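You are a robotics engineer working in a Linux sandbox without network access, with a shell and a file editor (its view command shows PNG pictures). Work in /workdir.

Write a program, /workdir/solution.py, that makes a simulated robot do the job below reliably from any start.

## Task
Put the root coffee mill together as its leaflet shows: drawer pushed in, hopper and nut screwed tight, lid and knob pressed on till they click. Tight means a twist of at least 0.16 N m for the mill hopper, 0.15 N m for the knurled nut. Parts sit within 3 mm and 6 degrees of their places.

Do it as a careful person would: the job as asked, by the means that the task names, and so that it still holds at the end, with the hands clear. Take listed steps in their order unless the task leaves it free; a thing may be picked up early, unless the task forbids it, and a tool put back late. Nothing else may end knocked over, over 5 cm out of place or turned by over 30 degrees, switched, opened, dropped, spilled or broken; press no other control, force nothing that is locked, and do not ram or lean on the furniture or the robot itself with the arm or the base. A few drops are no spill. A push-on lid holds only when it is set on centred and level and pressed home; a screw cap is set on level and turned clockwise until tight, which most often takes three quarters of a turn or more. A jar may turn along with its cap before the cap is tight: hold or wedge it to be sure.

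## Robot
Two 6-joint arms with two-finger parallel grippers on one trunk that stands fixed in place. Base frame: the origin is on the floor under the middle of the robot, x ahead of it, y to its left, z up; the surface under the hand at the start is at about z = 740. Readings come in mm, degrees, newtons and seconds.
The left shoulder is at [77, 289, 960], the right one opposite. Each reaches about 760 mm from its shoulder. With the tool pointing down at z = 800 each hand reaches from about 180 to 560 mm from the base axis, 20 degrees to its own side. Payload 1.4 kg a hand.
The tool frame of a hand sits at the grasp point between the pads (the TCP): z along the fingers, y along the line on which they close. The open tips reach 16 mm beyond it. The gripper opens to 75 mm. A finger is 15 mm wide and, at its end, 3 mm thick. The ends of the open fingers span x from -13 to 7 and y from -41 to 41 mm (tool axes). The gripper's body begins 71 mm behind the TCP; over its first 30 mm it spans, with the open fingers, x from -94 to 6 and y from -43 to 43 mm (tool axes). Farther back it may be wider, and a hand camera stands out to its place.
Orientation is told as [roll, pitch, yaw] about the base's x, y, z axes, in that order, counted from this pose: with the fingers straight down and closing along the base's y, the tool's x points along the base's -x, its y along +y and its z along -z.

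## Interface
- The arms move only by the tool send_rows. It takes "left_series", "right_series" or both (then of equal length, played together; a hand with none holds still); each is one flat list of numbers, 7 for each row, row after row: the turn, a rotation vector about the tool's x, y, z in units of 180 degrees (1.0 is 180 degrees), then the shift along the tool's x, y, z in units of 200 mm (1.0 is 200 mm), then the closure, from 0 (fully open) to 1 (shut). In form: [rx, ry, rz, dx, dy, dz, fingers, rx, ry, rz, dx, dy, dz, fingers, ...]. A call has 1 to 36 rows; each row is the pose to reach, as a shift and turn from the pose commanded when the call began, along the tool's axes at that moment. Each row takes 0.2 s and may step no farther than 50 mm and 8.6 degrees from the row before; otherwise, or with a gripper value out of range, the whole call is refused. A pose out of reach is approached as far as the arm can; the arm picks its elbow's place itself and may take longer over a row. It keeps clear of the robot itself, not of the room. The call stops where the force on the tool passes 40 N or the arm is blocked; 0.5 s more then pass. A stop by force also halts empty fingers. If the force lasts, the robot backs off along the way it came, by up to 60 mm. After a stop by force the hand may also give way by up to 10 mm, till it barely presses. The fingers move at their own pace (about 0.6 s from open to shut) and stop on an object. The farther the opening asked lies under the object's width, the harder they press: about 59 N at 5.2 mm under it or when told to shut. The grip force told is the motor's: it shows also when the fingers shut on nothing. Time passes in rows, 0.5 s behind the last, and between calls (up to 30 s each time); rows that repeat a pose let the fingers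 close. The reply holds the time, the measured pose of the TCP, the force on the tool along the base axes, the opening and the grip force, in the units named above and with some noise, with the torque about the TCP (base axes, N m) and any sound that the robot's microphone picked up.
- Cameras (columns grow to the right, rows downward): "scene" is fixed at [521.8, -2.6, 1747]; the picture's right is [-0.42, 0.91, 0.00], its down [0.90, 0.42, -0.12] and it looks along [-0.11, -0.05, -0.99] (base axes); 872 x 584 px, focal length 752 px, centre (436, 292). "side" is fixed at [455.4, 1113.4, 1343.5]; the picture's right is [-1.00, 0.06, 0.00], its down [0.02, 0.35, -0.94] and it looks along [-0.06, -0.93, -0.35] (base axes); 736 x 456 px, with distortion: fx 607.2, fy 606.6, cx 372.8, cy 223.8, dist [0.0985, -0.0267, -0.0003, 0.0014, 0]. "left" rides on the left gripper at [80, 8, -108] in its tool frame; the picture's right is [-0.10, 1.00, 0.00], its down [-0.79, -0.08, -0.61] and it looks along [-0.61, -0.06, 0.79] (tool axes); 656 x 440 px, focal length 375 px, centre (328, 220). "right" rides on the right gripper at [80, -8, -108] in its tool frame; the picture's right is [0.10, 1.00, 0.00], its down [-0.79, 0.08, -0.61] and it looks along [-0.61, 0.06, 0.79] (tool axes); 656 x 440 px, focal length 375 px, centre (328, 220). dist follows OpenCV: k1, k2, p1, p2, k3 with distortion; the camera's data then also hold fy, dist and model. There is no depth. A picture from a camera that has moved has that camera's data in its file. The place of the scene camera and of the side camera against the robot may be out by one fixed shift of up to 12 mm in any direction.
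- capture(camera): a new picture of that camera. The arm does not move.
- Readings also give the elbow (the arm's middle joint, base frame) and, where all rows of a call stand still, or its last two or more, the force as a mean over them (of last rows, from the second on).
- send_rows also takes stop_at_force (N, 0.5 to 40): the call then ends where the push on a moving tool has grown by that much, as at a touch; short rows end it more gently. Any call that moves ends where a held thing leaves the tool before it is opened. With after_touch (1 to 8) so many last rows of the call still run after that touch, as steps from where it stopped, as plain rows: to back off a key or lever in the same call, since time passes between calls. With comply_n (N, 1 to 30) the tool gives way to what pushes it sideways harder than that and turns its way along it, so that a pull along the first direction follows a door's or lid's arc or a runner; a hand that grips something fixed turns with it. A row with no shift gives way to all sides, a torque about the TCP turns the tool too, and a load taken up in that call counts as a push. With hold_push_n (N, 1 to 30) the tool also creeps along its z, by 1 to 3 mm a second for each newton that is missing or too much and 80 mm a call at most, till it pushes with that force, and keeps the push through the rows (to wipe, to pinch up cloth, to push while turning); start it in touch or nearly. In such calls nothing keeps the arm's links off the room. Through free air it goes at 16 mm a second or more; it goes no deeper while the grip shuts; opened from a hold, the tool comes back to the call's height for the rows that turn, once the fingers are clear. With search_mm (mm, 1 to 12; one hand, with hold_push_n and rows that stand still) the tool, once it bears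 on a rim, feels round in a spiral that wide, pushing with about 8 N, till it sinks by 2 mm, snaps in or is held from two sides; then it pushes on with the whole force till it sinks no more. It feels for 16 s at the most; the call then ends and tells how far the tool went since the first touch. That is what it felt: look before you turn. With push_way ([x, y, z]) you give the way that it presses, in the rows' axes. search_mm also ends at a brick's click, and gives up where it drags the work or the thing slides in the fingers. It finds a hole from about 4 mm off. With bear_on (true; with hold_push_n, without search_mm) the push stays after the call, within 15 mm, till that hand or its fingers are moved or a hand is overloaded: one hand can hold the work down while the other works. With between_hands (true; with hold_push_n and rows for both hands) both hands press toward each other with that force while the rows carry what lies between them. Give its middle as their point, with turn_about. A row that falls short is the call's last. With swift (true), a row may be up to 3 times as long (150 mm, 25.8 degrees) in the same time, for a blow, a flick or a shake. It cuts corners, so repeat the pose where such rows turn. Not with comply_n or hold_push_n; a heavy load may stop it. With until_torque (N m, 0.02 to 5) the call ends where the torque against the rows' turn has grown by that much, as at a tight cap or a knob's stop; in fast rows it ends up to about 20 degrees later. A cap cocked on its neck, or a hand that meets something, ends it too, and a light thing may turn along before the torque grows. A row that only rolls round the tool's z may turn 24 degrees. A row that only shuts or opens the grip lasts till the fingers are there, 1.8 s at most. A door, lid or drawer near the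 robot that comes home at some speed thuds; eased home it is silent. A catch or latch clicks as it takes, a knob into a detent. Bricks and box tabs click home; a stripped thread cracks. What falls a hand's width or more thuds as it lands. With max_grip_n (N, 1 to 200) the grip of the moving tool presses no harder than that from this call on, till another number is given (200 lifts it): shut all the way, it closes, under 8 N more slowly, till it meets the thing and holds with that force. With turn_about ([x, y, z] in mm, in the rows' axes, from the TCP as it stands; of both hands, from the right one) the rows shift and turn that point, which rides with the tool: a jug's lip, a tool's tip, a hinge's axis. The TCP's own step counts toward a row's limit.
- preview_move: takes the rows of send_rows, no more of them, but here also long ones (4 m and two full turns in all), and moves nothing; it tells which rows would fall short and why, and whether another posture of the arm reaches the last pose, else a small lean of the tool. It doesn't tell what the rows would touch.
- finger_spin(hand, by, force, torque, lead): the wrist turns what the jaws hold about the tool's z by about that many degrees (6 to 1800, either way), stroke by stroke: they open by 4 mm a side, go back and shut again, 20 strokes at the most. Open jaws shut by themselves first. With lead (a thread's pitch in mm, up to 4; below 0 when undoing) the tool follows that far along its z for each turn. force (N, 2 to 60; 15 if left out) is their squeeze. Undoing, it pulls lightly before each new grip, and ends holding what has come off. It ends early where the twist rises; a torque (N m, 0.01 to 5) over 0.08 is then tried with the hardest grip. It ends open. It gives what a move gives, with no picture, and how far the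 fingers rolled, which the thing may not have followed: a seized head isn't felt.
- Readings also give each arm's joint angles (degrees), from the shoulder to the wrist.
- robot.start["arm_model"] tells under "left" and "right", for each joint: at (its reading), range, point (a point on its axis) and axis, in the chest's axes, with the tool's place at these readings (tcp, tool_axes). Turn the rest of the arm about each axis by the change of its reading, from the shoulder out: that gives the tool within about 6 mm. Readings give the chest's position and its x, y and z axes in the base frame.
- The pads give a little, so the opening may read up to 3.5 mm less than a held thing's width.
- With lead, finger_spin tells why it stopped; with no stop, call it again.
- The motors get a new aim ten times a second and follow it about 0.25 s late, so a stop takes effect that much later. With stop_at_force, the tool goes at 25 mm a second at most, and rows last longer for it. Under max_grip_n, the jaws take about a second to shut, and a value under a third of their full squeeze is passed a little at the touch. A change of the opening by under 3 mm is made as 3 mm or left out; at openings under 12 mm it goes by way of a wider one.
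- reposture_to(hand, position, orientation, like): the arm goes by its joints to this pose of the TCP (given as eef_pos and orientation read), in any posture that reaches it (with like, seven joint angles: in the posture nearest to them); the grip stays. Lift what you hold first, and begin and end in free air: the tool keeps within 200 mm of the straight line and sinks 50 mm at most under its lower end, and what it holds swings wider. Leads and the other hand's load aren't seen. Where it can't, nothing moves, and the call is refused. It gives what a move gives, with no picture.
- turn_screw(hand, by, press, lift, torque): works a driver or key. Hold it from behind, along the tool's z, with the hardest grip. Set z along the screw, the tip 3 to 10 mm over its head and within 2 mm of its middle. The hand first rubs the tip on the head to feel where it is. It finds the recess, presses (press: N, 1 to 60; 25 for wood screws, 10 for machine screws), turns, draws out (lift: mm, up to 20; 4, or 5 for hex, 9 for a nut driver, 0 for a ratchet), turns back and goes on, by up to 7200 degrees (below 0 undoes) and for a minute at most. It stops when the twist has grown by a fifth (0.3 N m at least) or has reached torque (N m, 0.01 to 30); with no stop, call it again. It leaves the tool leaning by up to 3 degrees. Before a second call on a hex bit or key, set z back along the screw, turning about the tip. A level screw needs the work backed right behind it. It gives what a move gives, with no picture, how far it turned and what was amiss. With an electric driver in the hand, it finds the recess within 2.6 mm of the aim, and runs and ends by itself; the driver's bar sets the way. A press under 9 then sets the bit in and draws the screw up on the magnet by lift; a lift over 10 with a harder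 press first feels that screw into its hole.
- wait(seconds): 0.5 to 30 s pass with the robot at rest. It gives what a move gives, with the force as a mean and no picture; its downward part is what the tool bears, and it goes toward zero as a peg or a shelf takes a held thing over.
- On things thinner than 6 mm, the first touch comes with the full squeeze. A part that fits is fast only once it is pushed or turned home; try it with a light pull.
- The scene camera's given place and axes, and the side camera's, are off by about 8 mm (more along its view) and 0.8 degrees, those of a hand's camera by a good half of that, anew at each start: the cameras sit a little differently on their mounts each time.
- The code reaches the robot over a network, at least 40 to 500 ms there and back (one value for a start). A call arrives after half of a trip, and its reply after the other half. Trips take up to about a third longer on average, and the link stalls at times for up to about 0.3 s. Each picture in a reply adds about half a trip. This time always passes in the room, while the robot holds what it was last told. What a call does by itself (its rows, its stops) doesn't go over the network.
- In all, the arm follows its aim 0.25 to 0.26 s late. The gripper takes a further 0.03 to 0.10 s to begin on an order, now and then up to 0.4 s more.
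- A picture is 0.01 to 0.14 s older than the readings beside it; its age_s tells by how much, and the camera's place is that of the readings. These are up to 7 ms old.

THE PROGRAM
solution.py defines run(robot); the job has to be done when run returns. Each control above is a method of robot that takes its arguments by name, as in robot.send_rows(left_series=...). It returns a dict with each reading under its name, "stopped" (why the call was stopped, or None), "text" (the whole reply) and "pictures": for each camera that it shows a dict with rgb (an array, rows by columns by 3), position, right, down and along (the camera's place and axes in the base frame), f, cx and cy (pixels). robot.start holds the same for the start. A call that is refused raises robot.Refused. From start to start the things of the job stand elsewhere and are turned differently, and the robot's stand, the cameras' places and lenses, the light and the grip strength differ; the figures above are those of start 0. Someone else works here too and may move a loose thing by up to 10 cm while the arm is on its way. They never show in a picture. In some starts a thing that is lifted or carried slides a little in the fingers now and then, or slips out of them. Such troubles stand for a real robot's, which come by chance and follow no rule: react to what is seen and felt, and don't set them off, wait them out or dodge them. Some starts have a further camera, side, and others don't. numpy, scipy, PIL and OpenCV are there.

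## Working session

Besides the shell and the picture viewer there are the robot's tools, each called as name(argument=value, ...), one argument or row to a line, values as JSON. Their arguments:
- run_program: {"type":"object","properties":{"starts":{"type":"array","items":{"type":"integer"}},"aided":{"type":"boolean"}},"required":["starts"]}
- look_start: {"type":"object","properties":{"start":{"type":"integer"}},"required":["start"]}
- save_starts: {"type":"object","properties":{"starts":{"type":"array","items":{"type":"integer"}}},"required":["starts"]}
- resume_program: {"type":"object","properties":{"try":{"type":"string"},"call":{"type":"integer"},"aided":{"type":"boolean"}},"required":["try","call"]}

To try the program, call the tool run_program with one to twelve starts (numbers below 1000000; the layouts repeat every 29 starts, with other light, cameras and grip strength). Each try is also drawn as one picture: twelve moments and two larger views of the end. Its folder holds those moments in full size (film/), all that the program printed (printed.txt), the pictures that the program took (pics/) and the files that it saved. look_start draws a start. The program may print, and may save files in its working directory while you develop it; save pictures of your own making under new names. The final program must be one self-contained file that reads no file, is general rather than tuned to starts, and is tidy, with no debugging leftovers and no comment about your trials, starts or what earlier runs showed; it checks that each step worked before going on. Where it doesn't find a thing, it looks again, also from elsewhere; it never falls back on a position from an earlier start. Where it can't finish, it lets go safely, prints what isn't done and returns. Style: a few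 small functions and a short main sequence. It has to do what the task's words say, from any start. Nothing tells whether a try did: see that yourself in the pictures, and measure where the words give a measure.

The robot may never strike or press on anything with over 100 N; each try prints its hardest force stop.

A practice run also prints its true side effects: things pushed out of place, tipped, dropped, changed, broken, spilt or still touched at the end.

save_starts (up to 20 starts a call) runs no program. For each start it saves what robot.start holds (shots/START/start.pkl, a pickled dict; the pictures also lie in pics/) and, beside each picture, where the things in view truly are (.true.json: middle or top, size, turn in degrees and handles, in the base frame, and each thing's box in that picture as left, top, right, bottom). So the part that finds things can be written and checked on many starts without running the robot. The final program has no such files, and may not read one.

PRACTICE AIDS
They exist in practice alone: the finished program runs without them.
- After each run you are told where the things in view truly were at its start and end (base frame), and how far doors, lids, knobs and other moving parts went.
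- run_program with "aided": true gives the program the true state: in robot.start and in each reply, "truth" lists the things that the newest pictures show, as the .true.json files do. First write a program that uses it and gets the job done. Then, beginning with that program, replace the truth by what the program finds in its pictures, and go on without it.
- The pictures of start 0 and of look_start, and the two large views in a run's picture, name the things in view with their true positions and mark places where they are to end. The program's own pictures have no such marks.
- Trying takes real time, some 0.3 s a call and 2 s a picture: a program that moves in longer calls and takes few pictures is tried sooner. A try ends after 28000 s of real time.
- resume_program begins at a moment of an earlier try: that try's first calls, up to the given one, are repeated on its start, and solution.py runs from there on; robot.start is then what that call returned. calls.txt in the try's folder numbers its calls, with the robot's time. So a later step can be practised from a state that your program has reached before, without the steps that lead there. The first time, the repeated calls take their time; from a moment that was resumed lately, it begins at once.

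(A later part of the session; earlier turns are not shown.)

```bash
cd /workdir; cat src/1_geometry.py src/2_shapes.py
```

```text
"""Assembles the root coffee mill.

The scene camera finds the mill and its parts. The hand cameras fit edge models of them, which
also tells how far each arm truly is from its readings. Lengths are in mm, angles in degrees.
"""
from collections import Counter
from contextlib import suppress
from copy import copy
from dataclasses import dataclass, replace
from itertools import product
from operator import itemgetter

import cv2
import numpy as np
from numpy.linalg import inv, norm
from scipy.spatial.transform import Rotation

TABLE = 740.0
UP = np.array([0, 0, 1.0])
first = itemgetter(0)


class Trouble(Exception):
    """A step did not work."""


class OutOfReach(Trouble):
    """There is no way for an arm to look at a place."""


# ---------------------------------------------------------------- frames and kinematics

def shift(x=0.0, y=0.0, z=0.0):
    """4x4 translation; takes arrays too."""
    xyz = np.stack(np.broadcast_arrays(x, y, z), -1)
    pose = np.tile(np.eye(4), xyz.shape[:-1] + (1, 1))
    pose[..., :3, 3] = xyz
    return pose


def shift_by(vectors):
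    return shift(*np.moveaxis(vectors, -1, 0))


def spin(axis, angle):
    """4x4 rotation about 'x', 'y' or 'z'; takes an array of angles too."""
    i, j = {'x': (1, 2), 'y': (2, 0), 'z': (0, 1)}[axis]
    angle = np.radians(angle)
    pose = np.tile(np.eye(4), angle.shape + (1, 1))
    pose[..., i, i] = pose[..., j, j] = np.cos(angle)
    pose[..., j, i], pose[..., i, j] = np.sin(angle), -np.sin(angle)
    return pose


def from_vector(vector):
    """Pose from a shift and a rotation vector."""
    pose = shift(*vector[:3])
    pose[:3, :3] = Rotation.from_rotvec(vector[3:], degrees=True).as_matrix()
    return pose


def to_vector(pose):
    return np.concatenate([pose[..., :3, 3], Rotation.from_matrix(pose[..., :3, :3]).as_rotvec(degrees=True)], -1)


def difference(goal, pose):
    """Shift and turn from a pose to a goal, in base axes."""
    return np.concatenate([(goal - pose)[..., :3, 3], to_vector(goal @ inv(pose))[..., 3:]], -1)


def apply(pose, points):
    return np.asarray(points) @ np.swapaxes(pose[..., :3, :3], -1, -2) + pose[..., None, :3, 3]


def upright(x, y, z=TABLE, yaw=0.0):
    return shift(x, y, z) @ spin('z', yaw)


def bearing(vector):
    return np.degrees(np.arctan2(vector[..., 1], vector[..., 0]))


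def yaw_of(pose):
    return bearing(pose[..., :2, 0])


def tilt_of(pose):
    return np.degrees(np.arccos(np.clip(pose[..., 2, 2], -1, 1)))


def stands(pose):
    return tilt_of(pose) < 25


def wrap(angle, period=360):
    return (angle + period / 2) % period - period / 2


DOWN = spin('y', 180)
SHOULDER = {'left': np.array([60.0, 300.0, 960.0]), 'right': np.array([60.0, -300.0, 960.0])}
UPPER_ARM, FOREARM, STRAIGHT_ELBOW = 264.0, np.hypot(245, 60), 13.76
WRIST, WRIST_TO_TCP = 74.1, shift(44, 0, 166.2)
JOINT_LOW = np.array([-140, -80, 26, -87, -87, -117])    # with a straighter elbow, friction reads as a large force
JOINT_HIGH = np.array([140, 115, 170, 87, 87, 117])


def forearm(side, q):
    """Pose of the forearm, with its origin in the elbow, at these six joint angles."""
    return (shift(*SHOULDER[side]) @ spin('z', q[..., 0]) @ shift(20) @ spin('y', q[..., 1]) @ shift(z=UPPER_ARM)
            @ spin('y', q[..., 2] - 90))


def wrist(side, q):
    """Pose of the link behind the last two joints, with its origin where their axes meet."""
    return forearm(side, q) @ shift(245, 0, 60) @ spin('y', q[..., 3] - 90) @ shift(z=-WRIST)


def forward(side, q):
    """TCP pose at these six joint angles."""
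    return wrist(side, q) @ spin('x', q[..., 4]) @ spin('z', -q[..., 5]) @ DOWN @ WRIST_TO_TCP


def inverse(side, pose):
    """Joint angles for TCP poses; an elbow under STRAIGHT_ELBOW tells how far a pose is out of reach."""
    hub = (pose @ inv(WRIST_TO_TCP))[..., :3, 3] - SHOULDER[side]
    base = bearing(hub)
    local = spin('z', -base) @ pose
    lean = np.arctan2(local[..., 0, 2], -local[..., 2, 2])
    out = norm(hub[..., :2], axis=-1) - 20 - WRIST * np.sin(lean)
    up = hub[..., 2] + WRIST * np.cos(lean)
    cosine = (out ** 2 + up ** 2 - UPPER_ARM ** 2 - FOREARM ** 2) / (2 * UPPER_ARM * FOREARM)
    bend = np.arccos(np.clip(cosine, -1, 1))
    shoulder = np.degrees(np.arctan2(out, up) - np.arctan2(FOREARM * np.sin(bend), UPPER_ARM + FOREARM * np.cos(bend)))
    elbow = np.degrees(bend) + STRAIGHT_ELBOW - 100 * np.maximum(cosine - 1, 0)
    hand = spin('y', np.degrees(lean)) @ local
    return np.stack([base, shoulder, elbow, 180 - shoulder - elbow - np.degrees(lean),
                     np.degrees(np.arcsin(np.clip(local[..., 1, 2], -1, 1))),
                     np.degrees(np.arctan2(hand[..., 0, 1], -hand[..., 0, 0]))], -1)


# ---------------------------------------------------------------- shapes of the things

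@dataclass
class Box:
    colour: str
    x: tuple
    y: tuple
    z: tuple

    def corners(self):
        return np.array([(x, y, z) for x in self.x for y in self.y for z in self.z], float)

    def hides(self, points, rays):
        low, high = np.array([self.x, self.y, self.z]).T
        a, b = (low + 0.12 - points) / rays, (high - 0.12 - points) / rays
        return np.maximum(np.minimum(a, b).max(1), 0) < np.minimum(np.maximum(a, b).min(1), 1)

    def holds(self, points):
        low, high = np.array([self.x, self.y, self.z]).T
        return ((points > low) & (points < high)).all(1)

    def distance(self, points):
        low, high = np.array([self.x, self.y, self.z]).T
        return signed_distance(np.maximum(low - points, points - high))

    def edges(self, eye):
        corners = self.corners()
        return [line(corners[i], corners[i | bit]) for bit in (1, 2, 4) for i in range(8) if not i & bit]


@dataclass
class Round:
    """A cylinder, tube or cone about z. rims names its sharp circles: b(ottom), t(op), h(ole), u(nderside's hole)."""
    colour: str
    z: tuple
    radius: tuple
    rims: str = ''
    hole: float = 0.0
    x: float = 0.0

    def corners(self):
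        return np.vstack([circle(r, z, self.x, 24)[:, :3] for r, z in zip(self.radius, self.z)])

    def hides(self, points, rays):
        flat, along = points[:, :2] - (self.x, 0), rays[:, :2]
        a, b = ((z - points[:, 2]) / rays[:, 2] for z in (self.z[0] + 0.12, self.z[1] - 0.12))
        enter, leave = np.maximum(np.minimum(a, b), 0), np.minimum(np.maximum(a, b), 1)
        nearest = np.clip(-(flat * along).sum(1) / (along ** 2).sum(1), enter, np.maximum(enter, leave))
        hit, widest = False, 0
        for t in (nearest, enter, leave):
            radius = norm(flat + along * t[:, None], axis=1)
            hit |= radius < np.interp(points[:, 2] + t * rays[:, 2], self.z, self.radius) - 0.2
            widest = np.maximum(widest, radius)
        return (enter < leave) & hit & (widest > self.hole + 0.12)

    def distance(self, points):
        x, y, z = points.T
        return signed_distance(np.c_[np.hypot(x - self.x, y) - max(self.radius),
                                     np.maximum(self.z[0] - z, z - self.z[1])])

    def edges(self, eye):
        (z0, z1), (r0, r1) = self.z, self.radius
        rims = {'b': (r0, z0), 't': (r1, z1), 'h': (self.hole, z1), 'u': (self.hole, z0)}
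        found = [circle(*rims[rim], self.x) for rim in self.rims]
        cosine = (r0 + (r1 - r0) * (eye[2] - z0) / (z1 - z0)) / np.hypot(eye[0] - self.x, eye[1])
        for sign in (-1, 1) if abs(cosine) < 1 else ():
            angle = np.arctan2(eye[1], eye[0] - self.x) + sign * np.arccos(cosine)
            ends = [(self.x + r * np.cos(angle), r * np.sin(angle), z) for r, z in zip(self.radius, self.z)]
            found.append(line(*ends))
        return found


@dataclass
class Placed:
    """A whole shape as one solid of a larger shape."""
    shape: list
    pose: np.ndarray

    def hides(self, points, rays):
        return hidden(points, (points + rays)[0], [(self.shape, self.pose)])

    def edges(self, eye):
        edges = outline(self.shape, apply(inv(self.pose), [eye])[0])
        return [np.c_[apply(self.pose, edges[:, :3]), edges[:, 3:] @ self.pose[:3, :3].T]]


def signed_distance(beyond):
    return norm(np.maximum(beyond, 0), axis=1) + np.minimum(beyond.max(1), 0)


def corners_of(shape):
    return np.vstack([solid.corners() for solid in shape])


def middle_of(shape):
    corners = corners_of(shape)
    return (corners.min(0) + corners.max(0)) / 2


def resting(shape, place, turns):
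    """Poses of a shape that rests on the table with its middle over a place, turned like these poses."""
    poses = shift_by(-turns[..., :3, 3]) @ turns @ shift_by(-middle_of(shape))
    return shift(*place[:2], TABLE - apply(poses, corners_of(shape))[..., 2].min(-1)) @ poses


def line(a, b, step=1.5):
    """Points along a line, each with its direction."""
    a, b = np.array(a, float), np.array(b, float)
    count = max(2, int(norm(b - a) / step))
    points = a + np.outer((np.arange(count) + 0.5) / count, b - a)
    return np.c_[points, np.tile((b - a) / norm(b - a), (count, 1))]


def circle(radius, z, x=0.0, count=None):
    angle = np.linspace(0, 2 * np.pi, count or int(4.5 * radius + 8), endpoint=False)
    cos, sin = np.cos(angle), np.sin(angle)
    return np.c_[x + radius * cos, radius * sin, z + 0 * cos, -sin, cos, 0 * cos]


def lathe(colour, profile):
    """A smooth body from (z, radius) pairs."""
    return [Round(colour, (z0, z1), (r0, r1)) for (z0, r0), (z1, r1) in zip(profile, profile[1:])]


def hidden(points, eye, things):
    """Which points the (shape, pose) pairs hide from the eye."""
    result = np.zeros(len(points), bool)
    for shape, pose in things:
        local = apply(inv(pose), points)
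        rays = apply(inv(pose), [eye]) - local + 1e-7
        for solid in shape:
            result |= solid.hides(local, rays)
    return result


def outline(shape, eye):
    """Edge points of a shape with their directions; seams between flush boxes are left out."""
    boxes = [solid for solid in shape if isinstance(solid, Box)]
    found = [edge for solid in shape if not isinstance(solid, Box) for edge in solid.edges(eye)]
    if boxes:
        edges = np.vstack([edge for box in boxes for edge in box.edges(eye)])
        a, b = np.roll(edges[:, 3:], 1, 1) * 0.05, np.roll(edges[:, 3:], 2, 1) * 0.05
        filled = sum(np.any([box.holds(edges[:, :3] + step) for box in boxes], 0).astype(int)
                     for step in (a + b, a - b, b - a, -a - b))
        found.append(edges[filled % 2 == 1])
    return np.vstack(found)


BODY = [Box('wood', (-53.9, 53.9), (-53.9, 53.9), (0, 7.6)), Box('wood', (-44, 44), (-26, 26), (7.6, 11.2)),
        Box('wood', (-44, 44), (-44, -26), (7.6, 70.4)), Box('wood', (-44, 44), (26, 44), (7.6, 70.4)),
        Box('wood', (-44, -34), (-26, 26), (11.2, 45.2)), Box('wood', (-44, 44), (-26, 26), (45.2, 70.4)),
        Box('wood', (44, 44.2), (-25.3, 25.3), (52, 63.7)), Box('wood', (-50, 50), (-50, 50), (70.4, 80)),
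        Round('steel', (80, 87.9), (23.05, 23.05), 'th', 19.2)]
LUGS = [Box('iron', (-11, 11), (-75, -53), (0, 2)), Box('iron', (-11, 11), (53, 75), (0, 2))]
BLOCK = [Box('wood', (-28, 28), (-28, 28), (0, 16.7))]
LEAFLET, LEAFLET_LEAN = [Box('paper', (-150, 0), (-210, 210), (0, 320))], spin('y', -34)
TRUNK = [Box('dark', (-410, 410), (-100, 140), (0, 153)), *(Round('dark', (153, 280), (58, 58), x=x) for x in (-300, 300))]
TRUNK_POSE = upright(60, 0, yaw=90)
PARKED_ARMS = [Box('dark', y, (-170, 60), (150, 560)) for y in ((-720, -230), (230, 720))]
PIN = 65.5    # from the spindle to the crank's pin
TEETH = 18    # of the burr
SHAPES = {
    'drawer': [Box('wood', (-49, 25.2), (-25, -21.5), (0, 30)), Box('wood', (-49, 25.2), (21.5, 25), (0, 30)),
               Box('wood', (-49, -45.2), (-21.5, 21.5), (0, 30)), Box('wood', (-45.2, 25.2), (-21.5, 21.5), (0, 3.5)),
               Box('wood', (25.2, 31.7), (-29, 29), (0, 35.6)), Round('gold', (13, 23), (6.5, 6.5), x=42)],
    'spindle': [Round('steel', (0, 16.4), (4, 4), 'b'), Round('steel', (16.4, 34), (12.3, 7.3), 'bt'),
                Round('steel', (34, 89.3), (6, 6), 'bt'), Box('steel', (-3.6, 3.6), (-3.6, 3.6), (89.3, 95.4)),
                Round('steel', (96.2, 102.3), (2.9, 2.9), 'b'), Round('steel', (102.3, 103.5), (2.9, 2), 't')],
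    'burr': [Round('iron', (0, 16), (18.9, 18.9), 'bthu', 14.9)],
    'hopper': [Round('red', (0, 20), (29, 29), 'bu', 23.3), Round('red', (20, 50), (29, 29), 'th', 26)],
    'lid': [Round('iron', (0, 4.7), (25.6, 25.6), 'bu', 22), Round('iron', (4.7, 8.7), (29, 29), 'btu', 6.3),
            Round('iron', (8.7, 17.7), (13, 13), 'bth', 6.3)],
    'spacer': [Round('steel', (0, 9), (11.1, 11.1), 'bthu', 7.1)],
    'crank': [Box('iron', (-10, -3.85), (-10, 10), (0, 7.8)), Box('iron', (3.85, 10), (-10, 10), (0, 7.8)),
              Box('iron', (-3.85, 3.85), (-10, -3.85), (0, 7.8)), Box('iron', (-3.85, 3.85), (3.85, 10), (0, 7.8)),
              Box('iron', (10, 74), (-6.2, 6.2), (0.9, 6.9)), Round('steel', (6.9, 22), (3, 3), 'b', x=PIN),
              Round('steel', (22, 25.5), (3, 2), 't', x=PIN)],
    'nut': [Round('gold', (0, 10.8), (12.4, 12.4), 'btu', 3.3), Round('gold', (10.8, 13), (8.9, 7.8), 'b'),
            *lathe('gold', [(13, 7.8), (15.5, 5.6), (17, 1.5)])],
    'knob': [Round('red', (0, 6), (8.7, 10.4), 'bu', 3.3),
             *lathe('red', [(6, 10.4), (12, 12.2), (17, 12.5), (21, 12), (24, 11.4), (27, 9.2), (29.2, 3)])],
}

# One finger as the hand camera sees it, in tool axes, y counted from its pad.
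FINGER = np.array([(-46, 2, -30), (-7.9, -0.3, 13.1), (4.6, 0.3, 16.2), (6, 2.6, 15.3), (5.9, 7.5, -11.8),
                   (6.2, 23.2, -50.3), (6.2, 24, -70), (6.2, 0, -70), (-60, 0, -45)])
RAIL = np.array([(x, y, z) for x in (7, -10) for y in (-70, 70) for z in (-56, -90)])
SHUT_HAND = [Box('dark', (-20, 7), (-7, 7), (-5, 16)), Box('dark', (-47, 7), (-16, 16), (-30, -5)),
             Box('dark', (-94, 7), (-25, 25), (-55, -30)), Box('dark', (-94, 7), (-47, 47), (-260, -55)),
             Box('dark', (7, 108), (-25, 25), (-140, -95))]
# Points within the forearm and within the motor that stands out before the wrist, and the room that they need.
FOREARM_POINTS, MOTOR_POINTS, LIMB_RADIUS = [(x, 0, 40) for x in range(90, 250, 30)], [(50, 0, 6), (75, 0, 6)], 38
MOUNT = {side: shift(79.85, 7.95 * sign, -108.2) @ spin('z', 90 + 5.6 * sign) @ spin('x', -37.72)
         for side, sign in (('left', 1), ('right', -1))}


def fingers(gap):
    return [(FINGER + (0, gap / 2, 0)) * (1, sign, 1) for sign in (-1, 1)]


def hand_points(gap, mount, load=()):
    """Points on the hand and on its load in tool axes, and the room that each needs."""
    levels = np.array([-15, -7, 2, 12, 22, 32, 42, 52])
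    front, thick = np.interp(levels, (-15, 30, 52), (-9, -47, -92)), np.interp(levels, (-15, 12, 52), (3.5, 7.5, 24))
    finger = [(x, sign * (gap / 2 + y), -z) for z, far, outer in zip(levels, front, thick) for sign in (-1, 1)
              for x in np.linspace(6, far, int(3 - far / 14)) for y in (0, outer)]
    palm = [(x, y, -71) for x in np.linspace(-94, 6, 7) for y in np.linspace(-45, 45, 7)]
    body = [circle(radius, z, -44, 12)[:, :3] for radius, z in ((45, -100), (35, -140), (50, -190), (50, -240))]
    stalk, camera = [(x, 0, -118) for x in range(0, 80, 10)], apply(mount, [(0, 0, -12)])
    groups = ([*finger, *load], 1.0), (np.vstack([palm, *body]), 4.0), (stalk, 10.0), (camera, 25.0)
    return np.vstack([group for group, _ in groups]), np.concatenate([[room] * len(group) for group, room in groups])
```

```bash
cd /workdir; cat src/3_vision.py; cat dev/log.py dev/build.sh dev/res.sh
```

```text
# ---------------------------------------------------------------- pictures

# log red/blue, log green/blue and log brightness against the table's paint, and their spread
COLOURS = {'table': ((0, 0, -0.1), (0.07, 0.05, 0.4)), 'dark': ((0.1, 0.03, -1.2), (0.25, 0.15, 0.4)),
           'iron': ((0.24, 0.08, -0.4), (0.08, 0.05, 0.35)), 'steel': ((0.26, 0.1, 0.5), (0.13, 0.07, 0.35)),
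           'wood': ((0.64, 0.29, -0.2), (0.16, 0.09, 0.5)), 'red': ((0.95, 0.1, -0.5), (0.3, 0.09, 0.6)),
           'gold': ((1.15, 0.76, -0.1), (0.35, 0.22, 0.6))}


class View:
    """A picture with its camera's pose; blind marks the pixels that the hand itself covers."""

    def __init__(self, picture, pose=None):
        self.rgb = np.asarray(picture['rgb'], np.float32)
        self.focal, self.centre = picture['f'], np.array([picture['cx'], picture['cy']]) - 0.5
        self.pose = pose
        if pose is None:
            self.pose = shift(*picture['position'])
            self.pose[:3, :3] = np.array([picture['right'], picture['down'], picture['along']]).T
        self.blind = np.zeros(self.rgb.shape[:2], np.uint8)
        self._slopes, self._colours = {}, None

    def pixels(self, points):
        local = apply(inv(self.pose), points)
        return local[..., :2] / np.maximum(local[..., 2:], 10) * self.focal + self.centre

    def rays(self, pixels):
        rays = np.c_[(pixels - self.centre) / self.focal, np.ones(len(pixels))] @ self.pose[:3, :3].T
        return rays / norm(rays, axis=1, keepdims=True)

    def on_level(self, pixels, z):
        rays = self.rays(pixels)
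        return self.pose[:3, 3] + rays * (z - self.pose[2, 3]) / rays[:, 2:]

    def sample(self, image, pixels, outside=0):
        maps = pixels.astype(np.float32).reshape(len(pixels), -1, 2)
        return cv2.remap(image, maps, None, cv2.INTER_LINEAR, borderValue=outside)

    def sees(self, points):
        return self.sample(self.blind, self.pixels(points), outside=1)[:, 0] == 0

    def contrast(self, pixels, normals, blur=0.7):
        """Slope of the colours across an edge: all of it, and its excess over the slope along the edge."""
        if blur not in self._slopes:
            smooth = cv2.GaussianBlur(np.sqrt(self.rgb + 8), (0, 0), blur)
            self._slopes[blur] = [cv2.Scharr(smooth, -1, i, 1 - i) * blur / 22 for i in (1, 0)]
        gx, gy = (self.sample(slope, pixels) for slope in self._slopes[blur])
        nx, ny = normals.T.astype(np.float32)[:, :, None, None]
        across, along = norm(gx * nx + gy * ny, axis=2), norm(gx * ny - gy * nx, axis=2)
        return across, np.maximum(across - along, 0)

    def changes(self, before):
        """The pixels that differ from an earlier picture of the same fixed camera."""
        step = np.subtract(*(np.log(cv2.GaussianBlur(view.rgb, (0, 0), 1.2) + 15) for view in (self, before)))
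        step = abs(step - np.median(step, (0, 1))).max(2)
        return step > 0.08 + 3 * np.median(step)

    def colours(self):
        """For each colour, how likely each pixel shows it."""
        if self._colours is None:
            log = np.log(cv2.GaussianBlur(self.rgb, (0, 0), 0.8) + 6)
            tone = np.dstack([log[..., 0] - log[..., 2], log[..., 1] - log[..., 2], log.mean(2)])
            lit = tone[tone[..., 2] > np.percentile(tone[..., 2], 20)][::7]
            paint = np.percentile(lit, 6, axis=0)
            for _ in range(4):
                paint = np.median(lit[abs(lit[:, 0] - paint[0]) < 0.07], axis=0)
            odds = {name: np.exp(-0.5 * (((tone - paint - mean) / spread) ** 2).sum(2)).astype(np.float32)
                    for name, (mean, spread) in COLOURS.items()}
            total = sum(odds.values()) + 0.005
            self._colours = {name: odd / total for name, odd in odds.items()}
        return self._colours


class HandView(View):
    """A picture of a hand camera. What lies between the pads is hidden only by the fronts of the fingers."""

    def __init__(self, picture, mount, gap):
        super().__init__(picture, mount)
        self.mount, self.gap, self.fronts = mount, gap, self.blind.copy()
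        for points in [*fingers(gap), RAIL]:
            fill(self.blind, self.pixels(points), 1)
            fill(self.fronts, self.pixels(points[points[:, 0] > 0]), 1)
        self.blind, self.fronts = (cv2.dilate(mask, np.ones((size, size), np.uint8))
                                   for mask, size in ((self.blind, 7), (self.fronts, 5)))

    def sees(self, points):
        between = abs(apply(self.mount @ inv(self.pose), points)[:, 1]) < self.gap / 2
        return super().sees(points) | between & (self.sample(self.fronts, self.pixels(points), outside=1)[:, 0] == 0)


def fill(image, pixels, value):
    hull = cv2.convexHull(np.round(np.clip(pixels, -2000, 3000) * 16).astype(np.int32))
    cv2.fillConvexPoly(image, hull, value, shift=4)


def paint(view, shape, pose, image, corner=(0, 0)):
    """Draws a shape into an image as numbers of colours, counted from 1. A steel ring's wall mirrors any colour."""
    names = [None, *COLOURS, 'any']
    level = stands(pose) or len(shape) == 1 and tilt_of(pose) > 155
    for solid in shape:
        patches = [(solid.corners(), solid.colour)]
        if 'h' in getattr(solid, 'rims', '') and solid.colour != 'red' and level:
            face, hole = (circle(r, solid.z[int(stands(pose))])[:, :3] for r in (solid.radius[1], 0.85 * solid.hole))
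            patches = [(solid.corners(), solid.colour.replace('steel', 'any')), (face, solid.colour), (hole, 'dark')]
        for points, colour in patches:
            fill(image, view.pixels(apply(pose, points)) - corner, names.index(colour))


def silhouette(view, shape, pose):
    image = np.zeros_like(view.blind)
    paint(view, shape, pose, image)
    return image > 0


def likeness(view, shape, pose, slack, level=True):
    """How well a shape's colours match near this pose: (score, better pose), moved level or across the view."""
    scale = view.focal / norm(pose[:3, 3] - view.pose[:3, 3])
    pixels = view.pixels(apply(pose, corners_of(shape)))
    rim, slack = int(7 * scale) + 1, int(slack * scale) + 1
    low, high = np.floor(pixels.min(0)).astype(int) - rim, np.ceil(pixels.max(0)).astype(int) + rim
    if (high - low).max() > 700:
        return 0.0, pose
    drawn = np.zeros((high - low)[::-1], np.uint8)
    paint(view, shape, pose, drawn, low)
    around = cv2.distanceTransform((drawn == 0).astype(np.uint8), cv2.DIST_L2, 3)
    window = np.dstack(np.meshgrid(*(np.arange(a - slack, b + slack) for a, b in zip(low, high))))
    known = 1 - view.sample(view.blind, window, outside=1).astype(np.float32)
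    colours = view.colours()

    def share(image, region):
        image = known * view.sample(image, window) + 0.4 * (1 - known)
        return cv2.matchTemplate(image, region.astype(np.float32), cv2.TM_CCORR) / region.sum()

    regions = {name: drawn == 1 + i for i, name in enumerate(COLOURS) if (drawn == 1 + i).any()}
    weights = {name: np.sqrt(region.sum()) for name, region in regions.items()}
    images = {**colours, 'dark': colours['dark'] + 0.6 * (colours['table'] + colours['iron']),
              'iron': colours['iron'] + 0.5 * colours['dark']}
    inside = sum(weights[name] * share(images[name], region) for name, region in regions.items())
    outside = share(0.5 * (1 + colours['table'] - colours[shape[0].colour]), (around > 1) & (around < rim))
    _, score, _, best = cv2.minMaxLoc(inside / sum(weights.values()) * outside)
    middle = apply(pose, [middle_of(shape)])
    pixel, eye = view.pixels(middle) + best - slack, view.pose[:3, 3]
    place = view.on_level(pixel, middle[0, 2]) if level else eye + view.rays(pixel) * norm(middle - eye)
    return score, shift_by((place - middle)[0]) @ pose


def search(view, shape, near, radius, turns, claimed=0):
    """Scores and poses of a shape on the table by its colours, best first; turns are the ways in which it may lie."""
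    narrow, wide = sorted(np.ptp(apply(turns[0], corners_of(shape))[:, :2], axis=0))
    main = [solid for solid in shape if solid.colour == shape[0].colour]
    level = np.median(apply(resting(shape, near, turns), [middle_of(main)])[..., 2])
    steps = np.arange(-radius, radius + 1, 2.0)
    grid = np.dstack([*np.meshgrid(near[0] + steps, near[1] + steps), np.full((len(steps),) * 2, level)])
    colours, pixels = view.colours(), view.pixels(grid)
    wanted = view.sample(colours[shape[0].colour] * ((view.blind | claimed) == 0), pixels)
    table = view.sample(colours['table'], pixels)
    response = cv2.GaussianBlur(wanted, (0, 0), narrow / 7) * (cv2.GaussianBlur(table, (0, 0), wide / 3) + 2 / radius)
    peaks = (response == cv2.dilate(response, np.ones((11, 11)))) & (response > 0.02)

    def likeliest(place, options, slack):
        return max((likeness(view, shape, pose, slack) for pose in resting(shape, place, options)), key=first)

    places = grid[peaks][np.argsort(-response[peaks])[:14 + 200 // len(turns)]]
    found = sorted((likeliest(place, turns, wide / 3 + 4) for place in places), key=first, reverse=True)[:5]
    for yaws in [(-7, 0, 7), (-3, 0, 3)] if len(turns) > 1 else [(0,)] * 2:
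        found = [likeliest(apply(pose, [middle_of(shape)])[0], spin('z', yaws) @ pose, 6) for _, pose in found]
    return sorted(found, key=first, reverse=True)


@dataclass
class Fit:
    pose: np.ndarray
    certainty: np.ndarray    # information matrix of a small move in the thing's own axes
    support: float           # share of its visible edge points that the picture confirms
    count: int               # number of visible edge points


def merit(found):
    return (found.support - 0.3) * found.count


def edges_in_view(view, shape, pose, others):
    eye = view.pose[:3, 3]
    edges = shape if isinstance(shape, np.ndarray) else outline(shape, apply(inv(pose), [eye])[0])
    points = apply(pose, edges[:, :3])
    solids = [] if isinstance(shape, np.ndarray) else [(shape, pose)]
    return edges[view.sees(points) & ~hidden(points, eye, solids + list(others))]


def project_edges(view, edges, pose):
    """Pixels and normals of edge points, and how the pixels follow a small move of the thing."""
    pixels = view.pixels(apply(pose, edges[:, :3]))
    along = view.pixels(apply(pose, edges[:, :3] + 0.1 * edges[:, 3:])) - pixels
    normals = along[:, ::-1] * (1, -1) / (norm(along, axis=1, keepdims=True) + 1e-9)
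    moved = [view.pixels(apply(pose @ from_vector(0.01 * step), edges[:, :3])) for step in np.eye(6)]
    return pixels, normals, np.stack([(m - pixels) / 0.01 for m in moved], -1)


def nearest_edges(view, pixels, normals, width):
    """Distance to the likeliest edge along each normal, and its weight."""
    offsets = np.arange(-width - 1, width + 1.1, 0.5)
    slope, strength = view.contrast(pixels[:, None] + normals[:, None] * offsets[:, None], normals)
    peak = (slope[:, 1:-1] >= slope[:, :-2]) & (slope[:, 1:-1] > slope[:, 2:])
    strength = strength[:, 1:-1] * peak
    best = (strength / (strength + 0.25) * np.exp(-0.5 * (offsets[1:-1] / (0.6 * width)) ** 2)).argmax(1)
    rows = np.arange(len(best))
    left, top, right = (slope[rows, best + i] for i in range(3))
    distance = offsets[best + 1] + 0.25 * np.clip((right - left) / np.maximum(2 * top - left - right, 1e-6), -1, 1)
    strength = strength[rows, best] ** 2
    return distance, strength / (strength + 0.015) / (1 + (distance / max(0.6, width / 4)) ** 2) ** 1.5


def confirmed(view, shape, pose, others):
    """How much more of a shape's outline lies on edges of the picture than by chance."""
    edges = edges_in_view(view, shape, pose, others)
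    if len(edges) < 12:
        return 0.0
    pixels, normals, _ = project_edges(view, edges, pose)
    return (nearest_edges(view, pixels, normals, 4)[1] - 0.15).sum()


def rough_fit(view, edges, pose, doubt):
    """Random search within the doubt for the move that lays most edge points on edges."""
    random = np.random.default_rng(0)
    pixels, normals, follow = project_edges(view, edges[::len(edges) // 160 + 1], pose)
    mean, cover = np.zeros(6), doubt
    for blur in (3, 3, 1.5, 1.5, 1.5, 0.7):
        moves = np.vstack([mean, random.multivariate_normal(mean, cover, 1200)])
        strength = view.contrast(pixels[:, None] + np.einsum('nik,mk->nmi', follow, moves), normals, blur)[1]
        score = (strength / (strength + 0.2)).mean(0) - 0.003 * (moves @ inv(doubt) * moves).sum(1)
        best = moves[np.argsort(-score)[:30]]
        mean, cover = best[:5].mean(0), np.cov(best.T) + 0.1 * cover
    return pose @ from_vector(best[0])


def spread(*sigmas):
    return np.diag(np.square(sigmas, dtype=float))


def fit(view, shape, guess, doubt, others=()):
    """Lays a shape's edges on the picture; doubt is the covariance of the guess in its own axes."""
    best = Fit(guess, np.zeros((6, 6)), 0.0, 0)
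    prior = inv(doubt)
    edges = edges_in_view(view, shape, guess, others)
    for pose in (guess, rough_fit(view, edges, guess, doubt)) if len(edges) > 12 else ():
        for step, width in enumerate((5, 4, 4, 3, 3, 2, 2, 2, 2)):
            if step % 3 == 0:
                edges = edges_in_view(view, shape, pose, others)
            if len(edges) <= 12:
                break
            pixels, normals, follow = project_edges(view, edges, pose)
            distance, weight = nearest_edges(view, pixels, normals, width)
            rows = np.einsum('ni,nik->nk', normals, follow)
            certainty = rows.T @ (rows * weight[:, None])
            pull = rows.T @ (weight * distance) + prior @ to_vector(inv(pose) @ guess)
            pose = pose @ from_vector(np.linalg.solve(certainty + prior, pull))
        else:
            best = max(best, Fit(pose, certainty, weight.mean(), len(edges)), key=lambda f: f.support)
    return best


import pickle as _pk, time as _time, os as _os, sys as _sys
np.set_printoptions(precision=1, suppress=True, linewidth=170)
_CAP = [3800]; _DBG = open('dbg.txt', 'w'); _ROBOT = []; _H = []
def dbg(*a):
    print(f'[{_ROBOT[0].n}]', *a, file=_DBG, flush=True)
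class _Log:
    def __init__(s, robot):
        s._r = robot; s.start = robot.start; s.Refused = robot.Refused; s.n = 0; s.t = 0; s.wall = {}; s.t0 = _time.time()
        s._f = open('log.pkl', 'wb'); s._put('start', {}, robot.start); _ROBOT.append(s)
    def _put(s, name, kw, out):
        o = dict(out); s.last = out
        o['pictures'] = {c: {k: (v if k != 'rgb' else cv2.imencode('.jpg', np.ascontiguousarray(v[..., ::-1]), [cv2.IMWRITE_JPEG_QUALITY, 96, cv2.IMWRITE_JPEG_SAMPLING_FACTOR, cv2.IMWRITE_JPEG_SAMPLING_FACTOR_444])[1].tobytes()) for k, v in p.items()} for c, p in out.get('pictures', {}).items()}
        _pk.dump((name, kw, o), s._f); s._f.flush()
    def __getattr__(s, name):
        fn = getattr(s._r, name)
        def call(**kw):
            t0 = _time.time(); out = fn(**kw); s.wall[name] = s.wall.get(name, 0) + _time.time() - t0; s.n += 1; s._put(name, kw, out); s.t = out.get('t', s.t)
            if s.t > _CAP[0]: raise RuntimeError('time cap')
            extra = {k: str(v)[:110] for k, v in out.items() if k not in ('text', 't', 'pictures', 'truth') and not k.startswith(('left', 'right', 'chest', 'stopped in')) and v is not None}
            extra.pop('stops so far', 0)
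            if name != 'capture' and 'out of reach' in out['text']: extra['reach'] = out['text'][out['text'].index('out of reach'):][40:170]
            if name != 'capture' and extra: dbg('EVENT', extra)
            return out
        return call
_QUIET = []; _fit = fit; _FITS = open('fits.pkl', 'wb')
def fit(view, shape, guess, doubt, others=()):
    f = _fit(view, shape, guess, doubt, others)
    if _QUIET: _QUIET.append((view, shape, guess, doubt, others, f)); return f
    return _note(view, shape, guess, doubt, others, f)
def _note(view, shape, guess, doubt, others, f):
    name = next((n for n, s in SHAPES.items() if s is shape), 'fingers' if isinstance(shape, np.ndarray) else 'mill' if shape[0] is BODY[0] else 'other')
    px = [view.pixels(apply(p, e[:, :3])) if len(e) else np.zeros((0, 2)) for p in (guess, f.pose) for e in [edges_in_view(view, shape, p, others)]]
    _pk.dump(dict(n=_ROBOT[0].n, name=name, px=px, support=f.support, count=f.count, view=view.pose, guess=guess, pose=f.pose, doubt=doubt, certainty=f.certainty, others=[([(type(s).__name__, vars(s)) for s in sh if not isinstance(s, Placed)], p) for sh, p in others], placed=[(next(n for n in SHAPES if SHAPES[n] is s.shape), s.pose) for s in shape if isinstance(s, Placed)]), _FITS); _FITS.flush()
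    if not _QUIET: dbg(f'  fit {name} s={f.support:.2f} n={f.count} d={difference(f.pose, guess)}')
    return f
_held = Hands.see_held
def _sh(self, view):
    _QUIET.append(0); before = self.gripped
    try: return _held(self, view)
    finally:
        Q = _QUIET[1:]; _QUIET.clear()
        slid = max(Q[1:] or Q, key=lambda q: q[-1].support)
        _note(*(Q[0] if self.gripped is before else slid))
        if self.gripped is not before or slid[-1].support > Q[0][-1].support + 0.03: dbg('  SLID' if self.gripped is not before else '  (wide)', f'{Q[0][-1].support:.2f} {slid[-1].support:.2f}', difference(slid[-1].pose, Q[0][2]))
Hands.see_held = _sh
def _short(p): return 'None' if p is None else f'{p[:3,3]} {to_vector(inv(spin("z",yaw_of(p)))@p)[3:5]} yaw {yaw_of(p):.1f}'
def _wrap(owner, name, before=None, after=None):
    fn = owner[name] if isinstance(owner, dict) else getattr(owner, name)
    def traced(*a, **k):
        if before: before(*a, **k)
        r = fn(*a, **k)
        if after: after(r, *a, **k)
        return r
    traced.__name__ = name
    owner.__setitem__(name, traced) if isinstance(owner, dict) else setattr(owner, name, traced)
def _say(n): return lambda *a, **k: dbg(f't={_ROBOT[0].t:.0f}', n, *[x for x in a if isinstance(x, (str, int, float))])
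for _n in ('descend', 'drag', 'take', 'put_down', 'survey', 'recover'): _wrap(Hands, _n, _say(_n))
for _n in ('lower', 'leave', 'check', 'reach'): _wrap(globals(), _n, _say(_n))
_lag = lambda a: a.command - a.rest
_wrap(Hands, 'locate', after=lambda p, h: dbg('   AT', _short(p), 'gap', h.arm.gap, 'lag', _lag(h.arm)))
_wrap(Hands, 'see_fitted', after=lambda p, h, name, *a, **k: dbg('   SEEN', name, _short(inv(h.bench.mill) @ h.bench.fitted[name] if p else None)))
_wrap(Hands, 'examine', after=lambda r, h, name, g: dbg('   EXAM', name, r, centre(name, g), '->', centre(name, h.bench.loose[name]), 'tilt', round(tilt_of(h.bench.loose[name]))))
_wrap(Hands, 'inspect', after=lambda r, h, name: r or dbg('   INSPECT', name, r))
_wrap(Hands, 'survey', after=lambda r, h: dbg('   DOUBTFUL', h.bench.doubtful))
_wrap(Arm, 'lean', lambda *a: dbg('   LEAN'))
_wrap(globals(), 'read_square', after=lambda r, h, n: dbg('   SQUARE', wrap(yaw_of(inv(h.bench.mill) @ h.bench.fitted[n]), 90)))
_wrap(globals(), 'turn_crank', lambda h, d: dbg('turn_crank', d))
_wrap(Hands, 'see_crank', after=lambda r, h: dbg('   CRANK', round(r, 1)))
_wrap(Planner, 'next_carry', after=lambda c, *a: dbg('CARRY', c.name, c.arm.side, 'pitch', *(round(np.degrees(np.arctan2(-(p @ c.tool)[2, 0], -(p @ c.tool)[2, 2]))) for p in (a[0].bench.loose[c.name], c.goal)), 'cost', round(c.cost, 1), 'tip', round(c.hold.tip), *(('sweep', c.hold.aside) if c.hold.aside else ()), 'SEAT' if c.fits else ('aside', c.goal[:2, 3], round(tilt_of(c.goal)))))
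_wrap(globals(), 'tighten', lambda h, n, s: dbg(f't={_ROBOT[0].t:.0f} tighten', s.arm.side, round(tilt_of(s.tool @ DOWN)), s.angle, round(s.cost, 1)))
def _tw(r, h, *a):
    a, g = h.arm, h.bench.guard
    dbg('   TWIST', r, 'T', 100 * np.array(a.reply[a.side + '_ft_torque']), 'F', a.reply[a.side + '_contact_force'], 'lag', _lag(a), 'gap', a.gap, *(('guard', _lag(g)) if g else ()))
_wrap(globals(), 'twist', after=_tw)
_follow = Arm.follow
def _f(self, path, *a, **k):
    q0 = self.q; _follow(self, path, *a, **k)
    dbg('  follow', self.side[0], int(abs(path[-1] - q0).max()), 'miss', spin('z', -self.q[0])[:3, :3] @ difference(self.pose, self.pose_at(path[-1]))[:3], '' if k.get('free', a[1] if len(a) > 1 else True) else 'contact')
Arm.follow = _f
def _pl(r, arm, *a, **k):
    if _sys._getframe(2).f_code.co_name == 'press': dbg('   PRESS', _short(inv(_H[0].bench.mill) @ arm.pose @ _H[0].in_hand), 'F', arm.reply[arm.side + '_contact_force'])
    if _sys._getframe(2).f_code.co_name == 'pull_tight': dbg('   PULL', arm.twist, 'yaw', round(yaw_of(arm.pose), 1))
_wrap(Arm, 'play', after=_pl)
Trouble.__init__ = lambda s, *a: (Exception.__init__(s, *a), dbg('TROUBLE', *a))[0]
_wrap(globals(), 'attempt', lambda h, step, name: (_H.append(h), save(h, f'{([s[0].__name__ + s[1] for s in STEPS] + [step.__name__ + name]).index(step.__name__ + name)}'), dbg(f't={_ROBOT[0].t:.0f} STEP', step.__name__, name)))
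_run = run
def run(robot):
    try: return _run(_Log(robot))
    finally: dbg(f't={_ROBOT[0].t:.0f} END cpu', round(_time.process_time()), 'wall', round(_time.time() - _ROBOT[0].t0))
def save(h, tag):
    b = dict(vars(h.bench)); ov = b.pop('overview'); b['guard'] = None; c = h.carry
    d = dict(arms=[{k: v for k, v in vars(a).items() if k not in ('robot', 'reply', 'other')} for a in h.arms], bench=b, ov=(ov.rgb.astype(np.uint8), ov.focal, ov.centre, ov.pose),
             hands={k: v for k, v in vars(h).items() if k not in ('robot', 'arms', 'arm', 'bench', 'planner', 'carry')}, arm=h.arms.index(h.arm), n=_ROBOT[0].n,
             carry=c and dict(vars(c), arm=h.arms.index(c.arm), hold=vars(c.hold)))
    _pk.dump(d, open(f'ck_{tag}.pkl', 'wb'))
def load(robot, folder, tag):
    d = _pk.load(open(f'/workdir/runs/{folder}/ck_{tag}.pkl', 'rb')); h = Hands.__new__(Hands); vars(h).update(d['hands']); h.robot = robot; h.arms = []
    for s in d['arms']:
        a = Arm.__new__(Arm); vars(a).update(s); a.robot = robot; a.reply = robot.start; h.arms.append(a); vars(a).setdefault('caution', np.zeros(6))
    h.arms[0].other, h.arms[1].other = h.arms[::-1]; d['bench'].setdefault('trunk', TRUNK_POSE); d['bench'].setdefault('touched', set())
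    h.bench = Bench.__new__(Bench); vars(h.bench).update(d['bench']); rgb, f, c, pose = d['ov']
    h.bench.overview = View(dict(rgb=rgb, f=f, cx=c[0] + .5, cy=c[1] + .5), pose); h.planner = Planner(h.bench, h.arms); h.arm = h.arms[d['arm']]
    c = d['carry']; h.carry = c and Carry(**dict(c, arm=h.arms[c['arm']], hold=Hold(**c['hold']))); _H.append(h)
    return h
#!/bin/bash
# usage: build.sh [extra files appended]
cd /workdir; cat src/[1-9]*.py > dev/sol.py; cp dev/sol.py solution.py
for f in "$@"; do cat $f >> solution.py; done
python3 -c "import ast;ast.parse(open('/workdir/solution.py').read())"
#!/bin/bash
# res.sh FOLDER TAG LAST : build a program that resumes from a checkpoint
cat > /tmp/res.py <<F

def run(robot):
    robot = _Log(robot); h = load(robot, '$1', '$2'); _CAP[0] = 9000
    for step in STEPS[$2:$3 + 1]:
        if not attempt(h, *step): break
    attempt(h, let_go, 'hands'); dbg('END')
F
cd /workdir; dev/build.sh dev/log.py /tmp/res.py
python3 -c "import pickle;print('call',pickle.load(open('/workdir/runs/$1/ck_$2.pkl','rb'))['n'])"
```

```bash
cd /workdir; ls runs | tail -14; for r in runs/045*; do echo $r; grep -h "TROUBLE" $r/dbg.txt; done; cat dev/tr.py | head -40
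```

```text
041_start67
041_start7
045_start20
045_start41
045_start56
045_start61
045_start63
045_start64
045_start7
045_start72
045_start74
045_start76
045_start83
045_start86
runs/045_start20
[136] TROUBLE the right arm did not arrive: stopped in row 8 (right hand): the held thing left the tool; the commanded pose is now the measured one
[509] TROUBLE the right arm did not arrive: stopped in row 14 (right hand): the force on the tool passed its limit at 40 N (the readings are from after the stop); the commanded pose is now the measured one
[580] TROUBLE a pose is out of reach of the right arm
[582] TROUBLE the right arm did not arrive: stopped in row 15 (right hand): the force on the tool passed its limit at 40 N (the readings are from after the stop); the commanded pose is now the measured one
[584] TROUBLE the right arm did not arrive: stopped in row 14 (right hand): the force on the tool passed its limit at 40 N (the readings are from after the stop); the commanded pose is now the measured one
[603] TROUBLE the right hand is held up
runs/045_start41
[91] TROUBLE the drawer is not home
runs/045_start56
[69] TROUBLE the drawer is not home
[88] TROUBLE the drawer is not home
runs/045_start61
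runs/045_start63
[84] TROUBLE the drawer is not home
runs/045_start64
[74] TROUBLE the drawer is not home
runs/045_start7
[60] TROUBLE the drawer is not home
[476] TROUBLE a pose is out of reach of the right arm
runs/045_start72
[175] TROUBLE the right arm did not arrive: stopped in row 7 (right hand): the held thing left the tool; the commanded pose is now the measured one
runs/045_start74
runs/045_start76
[129] TROUBLE the drawer does not go in
[182] TROUBLE the left arm did not arrive: stopped in row 11 (left hand): the force on the tool passed its limit at 40 N (the readings are from after the stop); the commanded pose is now the measured one
runs/045_start83
runs/045_start86
"""tr.py RUN TAG side a:b ... : arm states in the mill's frame with the room around the hand"""
import sys; sys.path.insert(0,'/workdir/dev'); import ck,rd,cv2,numpy as np
np.set_printoptions(precision=0,suppress=True,linewidth=220)
rn,tag,side=sys.argv[1:4]; G,h=ck.get(rn,tag); globals().update(G); b=h.bench; a=h.arms[side=='right']; L=rd.load('/workdir/runs/'+rn,False)
print('mill',b.mill[:3,3],yaw_of(b.mill).round(),'errors',a.errors.round(1))
for x in sys.argv[4:]:
  for n in range(int(x.split(':')[0]),int(x.split(':')[-1])+1):
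    o=L[n][2]
    if L[n][0]=='capture': continue
    a.read(o); T=a.pose; r={k:int(v[0]) for k,v in h.planner.room(a,T[None],hand_points(a.gap,a.mount)).items() if v[0]<10}
    print(n,'q',a.q,'tcp',T[:3,3],'inmill',(inv(b.mill)@T)[:3,3],'pitch',round(np.degrees(np.arctan2(-T[2,0],-T[2,2]))),'F',np.array(o[side+'_contact_force']),'gap',round(a.gap),r,(o['stopped'] or '')[:20],o.get('heard') or '','leant'*('leant' in o['text']))
```

```bash
cd /workdir; for s in 56 63 41; do echo == $s; awk '/STEP slide_in/,/STEP set_on spindle/' runs/045_start$s/dbg.txt | grep -A40 -m1 "leave drawer" | cut -c1-170; done
```

```text
== 56
[53] t=173 leave drawer
[56]   follow r 6 miss [ 1.7 -0.6  3.6] 
[58]   follow r 12 miss [-1.6 -0.4 -1.5] 
[59]   fit mill s=0.53 n=282 d=[ 0.2  1.2 -0.7  0.  -0.   0.2]
[60]   follow r 5 miss [-1.  22.7  6.4] contact
[63]   follow r 4 miss [-0.4  0.7  1.8] 
[64]   follow r 21 miss [ 0.  -0.9  0.1] 
[64] t=204 check drawer
[65]   fit mill s=0.56 n=950 d=[ 0.8 -0.1 -0.4  0.  -0.1 -0. ]
[65]   fit drawer s=0.37 n=129 d=[ 4.7 -4.   0.4  0.  -0.1 -0.2]
[65]    SEEN drawer [13.1 -0.1 11.3] [ 0. -0.] yaw -0.1
[66]   follow r 23 miss [0.2 0.2 0.1] 
[67]   fit mill s=0.52 n=1040 d=[-2.  -0.7 -0.3  0.   0.4  0. ]
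[67]   fit drawer s=0.74 n=42 d=[ 2.6 -2.6 -0.  -0.   0.   0.1]
[67]    SEEN drawer [ 9.5 -0.1 11.3] [ 0. -0.] yaw -0.1
[68]   follow r 14 miss [ 0.7 -0.9  1.6] 
[69]   fit mill s=0.56 n=901 d=[-0.2  0.1  0.3 -0.   0.1  0. ]
[69]   fit drawer s=0.00 n=0 d=[ 0.  0.  0. -0.  0. -0.]
[69]    SEEN drawer None
[69] TROUBLE the drawer is not home
[69] t=213 recover
[71]   follow r 6 miss [ 0.2 -0.6 -0.7] 
[71] t=219 survey
[73]   follow r 102 miss [ 1.4  0.7 -0.1] 
[74]    DOUBTFUL set()
[77]   follow r 108 miss [ 4.   1.8 11.3] 
[78]   fit mill s=0.33 n=549 d=[ 0.7  0.   0.4  0.1 -0.3  0.1]
[79]   follow r 1 miss [ 2.3  7.5 10.7] contact
[82]   follow r 2 miss [  7.1 -14.2   9.5] 
[83]   follow r 37 miss [ -5.1   7.4 -15.9] 
[83] t=259 check drawer
[84]   fit mill s=0.47 n=909 d=[ 1.7  0.3  0.2 -0.  -0.1 -0.3]
[84]   fit drawer s=0.30 n=114 d=[ 3.9 -0.8  2.1  0.2 -0.2 -0.5]
[84]    SEEN drawer None
[85]   follow r 48 miss [-1.6  0.1 -3.9] 
[86]   fit mill s=0.54 n=853 d=[-2.2 -0.   0.1  0.1  0.3  0.1]
[86]   fit drawer s=0.60 n=274 d=[-12.3  11.7   0.5   0.1   0.1   1.8]
[86]    SEEN drawer [35.3  0.2 11.3] [-0. -0.] yaw 1.4
[87]   follow r 36 miss [-0.2  0.8 -0. ] 
[88]   fit mill s=0.52 n=843 d=[ 1.1  1.3  0.9  0.2 -0.2 -0. ]
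[88]   fit drawer s=0.54 n=333 d=[ 0.1 -0.  -0.2 -0.1  0.   0.2]
== 63
[65] t=216 leave drawer
[68]   follow l 5 miss [2.7 0.4 4.6] 
[70]   follow l 117 miss [ 0.3 -0.1 -1.1] 
[73]   follow r 110 miss [ 2.1 -2.4  1.8] 
[74]   fit mill s=0.44 n=443 d=[-0.3  0.4 -0.6  0.1  0.   0.1]
[75]   follow r 5 miss [-0.4 20.2  6.8] contact
[78]   follow r 3 miss [1.2 0.6 2.9] 
[79]   follow r 42 miss [-1.4 -0.3 -1. ] 
[79] t=268 check drawer
[80]   fit mill s=0.52 n=905 d=[ 1.2 -2.8 -1.  -0.2 -0.2 -0.5]
[80]   fit drawer s=0.50 n=244 d=[-10.2   9.9   0.4   0.    0.    1.1]
[80]    SEEN drawer [32.4  0.1 11.3] [0. 0.] yaw 0.8
[81]   follow r 31 miss [1.3 1.3 0. ] 
[82]   fit mill s=0.58 n=905 d=[ 0.1 -0.2  0.1 -0.   0.1  0.1]
[82]   fit drawer s=0.57 n=265 d=[-0.8  0.7  0.3  0.1  0.1  0.9]
[82]    SEEN drawer [33.3  0.1 11.3] [-0. -0.] yaw 1.4
[83]   follow r 15 miss [ 0.2 -0.3 -0.1] 
[84]   fit mill s=0.58 n=918 d=[-0.4 -0.3  0.1  0.1  0.1 -0.2]
[84]   fit drawer s=0.51 n=284 d=[-0.1 -0.2 -0.3 -0.1 -0.  -0.3]
[84]    SEEN drawer [33.3  0.2 11.3] [-0. -0.] yaw 1.2
[84] TROUBLE the drawer is not home
[84] t=279 recover
[86]   follow r 6 miss [-1.7 -0.6 -2.6] 
[86] t=285 survey
[88]   follow r 99 miss [ 0.3 -0.1  1.4] 
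[89]    DOUBTFUL set()
[92]   follow r 108 miss [-1.2  0.2 -1. ] 
[93]   fit mill s=0.53 n=404 d=[-0.5  1.5  0.7  0.1  0.   0.3]
[94]   follow r 3 miss [2.6 3.  5.2] contact
[97]   follow r 3 miss [ 0.8 -0.2  1.3] 
[98]   follow r 42 miss [2.1 0.9 1.8] 
[98] t=326 check drawer
[99]   fit mill s=0.53 n=905 d=[ 1.2 -0.2 -0.3 -0.1 -0.2 -0.3]
[99]   fit drawer s=0.54 n=134 d=[ 0.  -0.7  0.3  0.1  0.1  0.2]
[99]    SEEN drawer [18.2  0.1 11.2] [-0. -0.] yaw 0.2
[99] t=326 STEP set_on spindle
== 41
[72] t=248 leave drawer
[75]   follow r 6 miss [ 1.  -0.1  2.1] 
[77]   follow r 113 miss [-0.2 -0.   0. ] 
[80]   follow l 117 miss [0.3 0.7 2. ] 
[81]   fit mill s=0.44 n=397 d=[-1.  -3.8  0.4  0.1  0.1 -0.3]
[82]   follow l 20 miss [ 2.6 -5.7 12.9] contact
[85]   follow l 13 miss [18.8  8.9 12.8] 
[86]   follow l 48 miss [-10.9  -4.1  -9.4] 
[86] t=304 check drawer
[87]   fit mill s=0.56 n=903 d=[-0.3  0.1 -1.6 -0.2  0.3 -0. ]
[87]   fit drawer s=0.48 n=222 d=[-10.    0.3   0.2   0.1   0.   -1. ]
[87]    SEEN drawer [28.4 -0.1 11.2] [-0.  0.] yaw -0.6
[88]   follow l 19 miss [-1.9 -1.  -2.9] 
[89]   fit mill s=0.65 n=922 d=[ 0.8  1.2  0.8 -0.  -0.1  0.1]
[89]   fit drawer s=0.51 n=231 d=[-0.6 -0.   0.5 -0.  -0.  -0.8]
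[89]    SEEN drawer [28.9 -0.2 11.3] [-0.  0.] yaw -1.1
[90]   follow l 46 miss [-0.7 -0.  -0.8] 
[91]   fit mill s=0.50 n=792 d=[ 0.8 -0.5  0.3 -0.2 -0.1 -0. ]
[91]   fit drawer s=0.60 n=214 d=[-0.3  0.4  0.5  0.  -0.  -0.4]
[91]    SEEN drawer [29.1 -0.4 11.5] [-0. -0.] yaw -1.4
[91] TROUBLE the drawer is not home
[91] t=316 recover
[93]   follow l 6 miss [-1.1 -0.4 -1.1] 
[93] t=323 survey
[95]   follow l 111 miss [-1.  -1.6  1.7] 
[96]    DOUBTFUL set()
[99]   follow l 115 miss [ 0.8 -1.4  5.9] 
[100]   fit mill s=0.48 n=476 d=[-1.6 -2.4  1.3  0.1 -0.2 -0.4]
[101]   follow l 12 miss [-3.1 -2.  -1.8] contact
[104]   follow l 12 miss [-1.5 -1.2 -4.2] 
[105]   follow l 47 miss [-0.6 -0.7 -2.5] 
[105] t=367 check drawer
[106]   fit mill s=0.60 n=1031 d=[ 1.3  2.5 -1.9  0.1  0.2  0.4]
[106]   fit drawer s=0.59 n=187 d=[ 0.2 -0.9  0.5 -0.1 -0.   0.3]
[106]    SEEN drawer [18.9  0.3 11.3] [-0. -0.] yaw 0.3
[106] t=367 STEP set_on spindle
```

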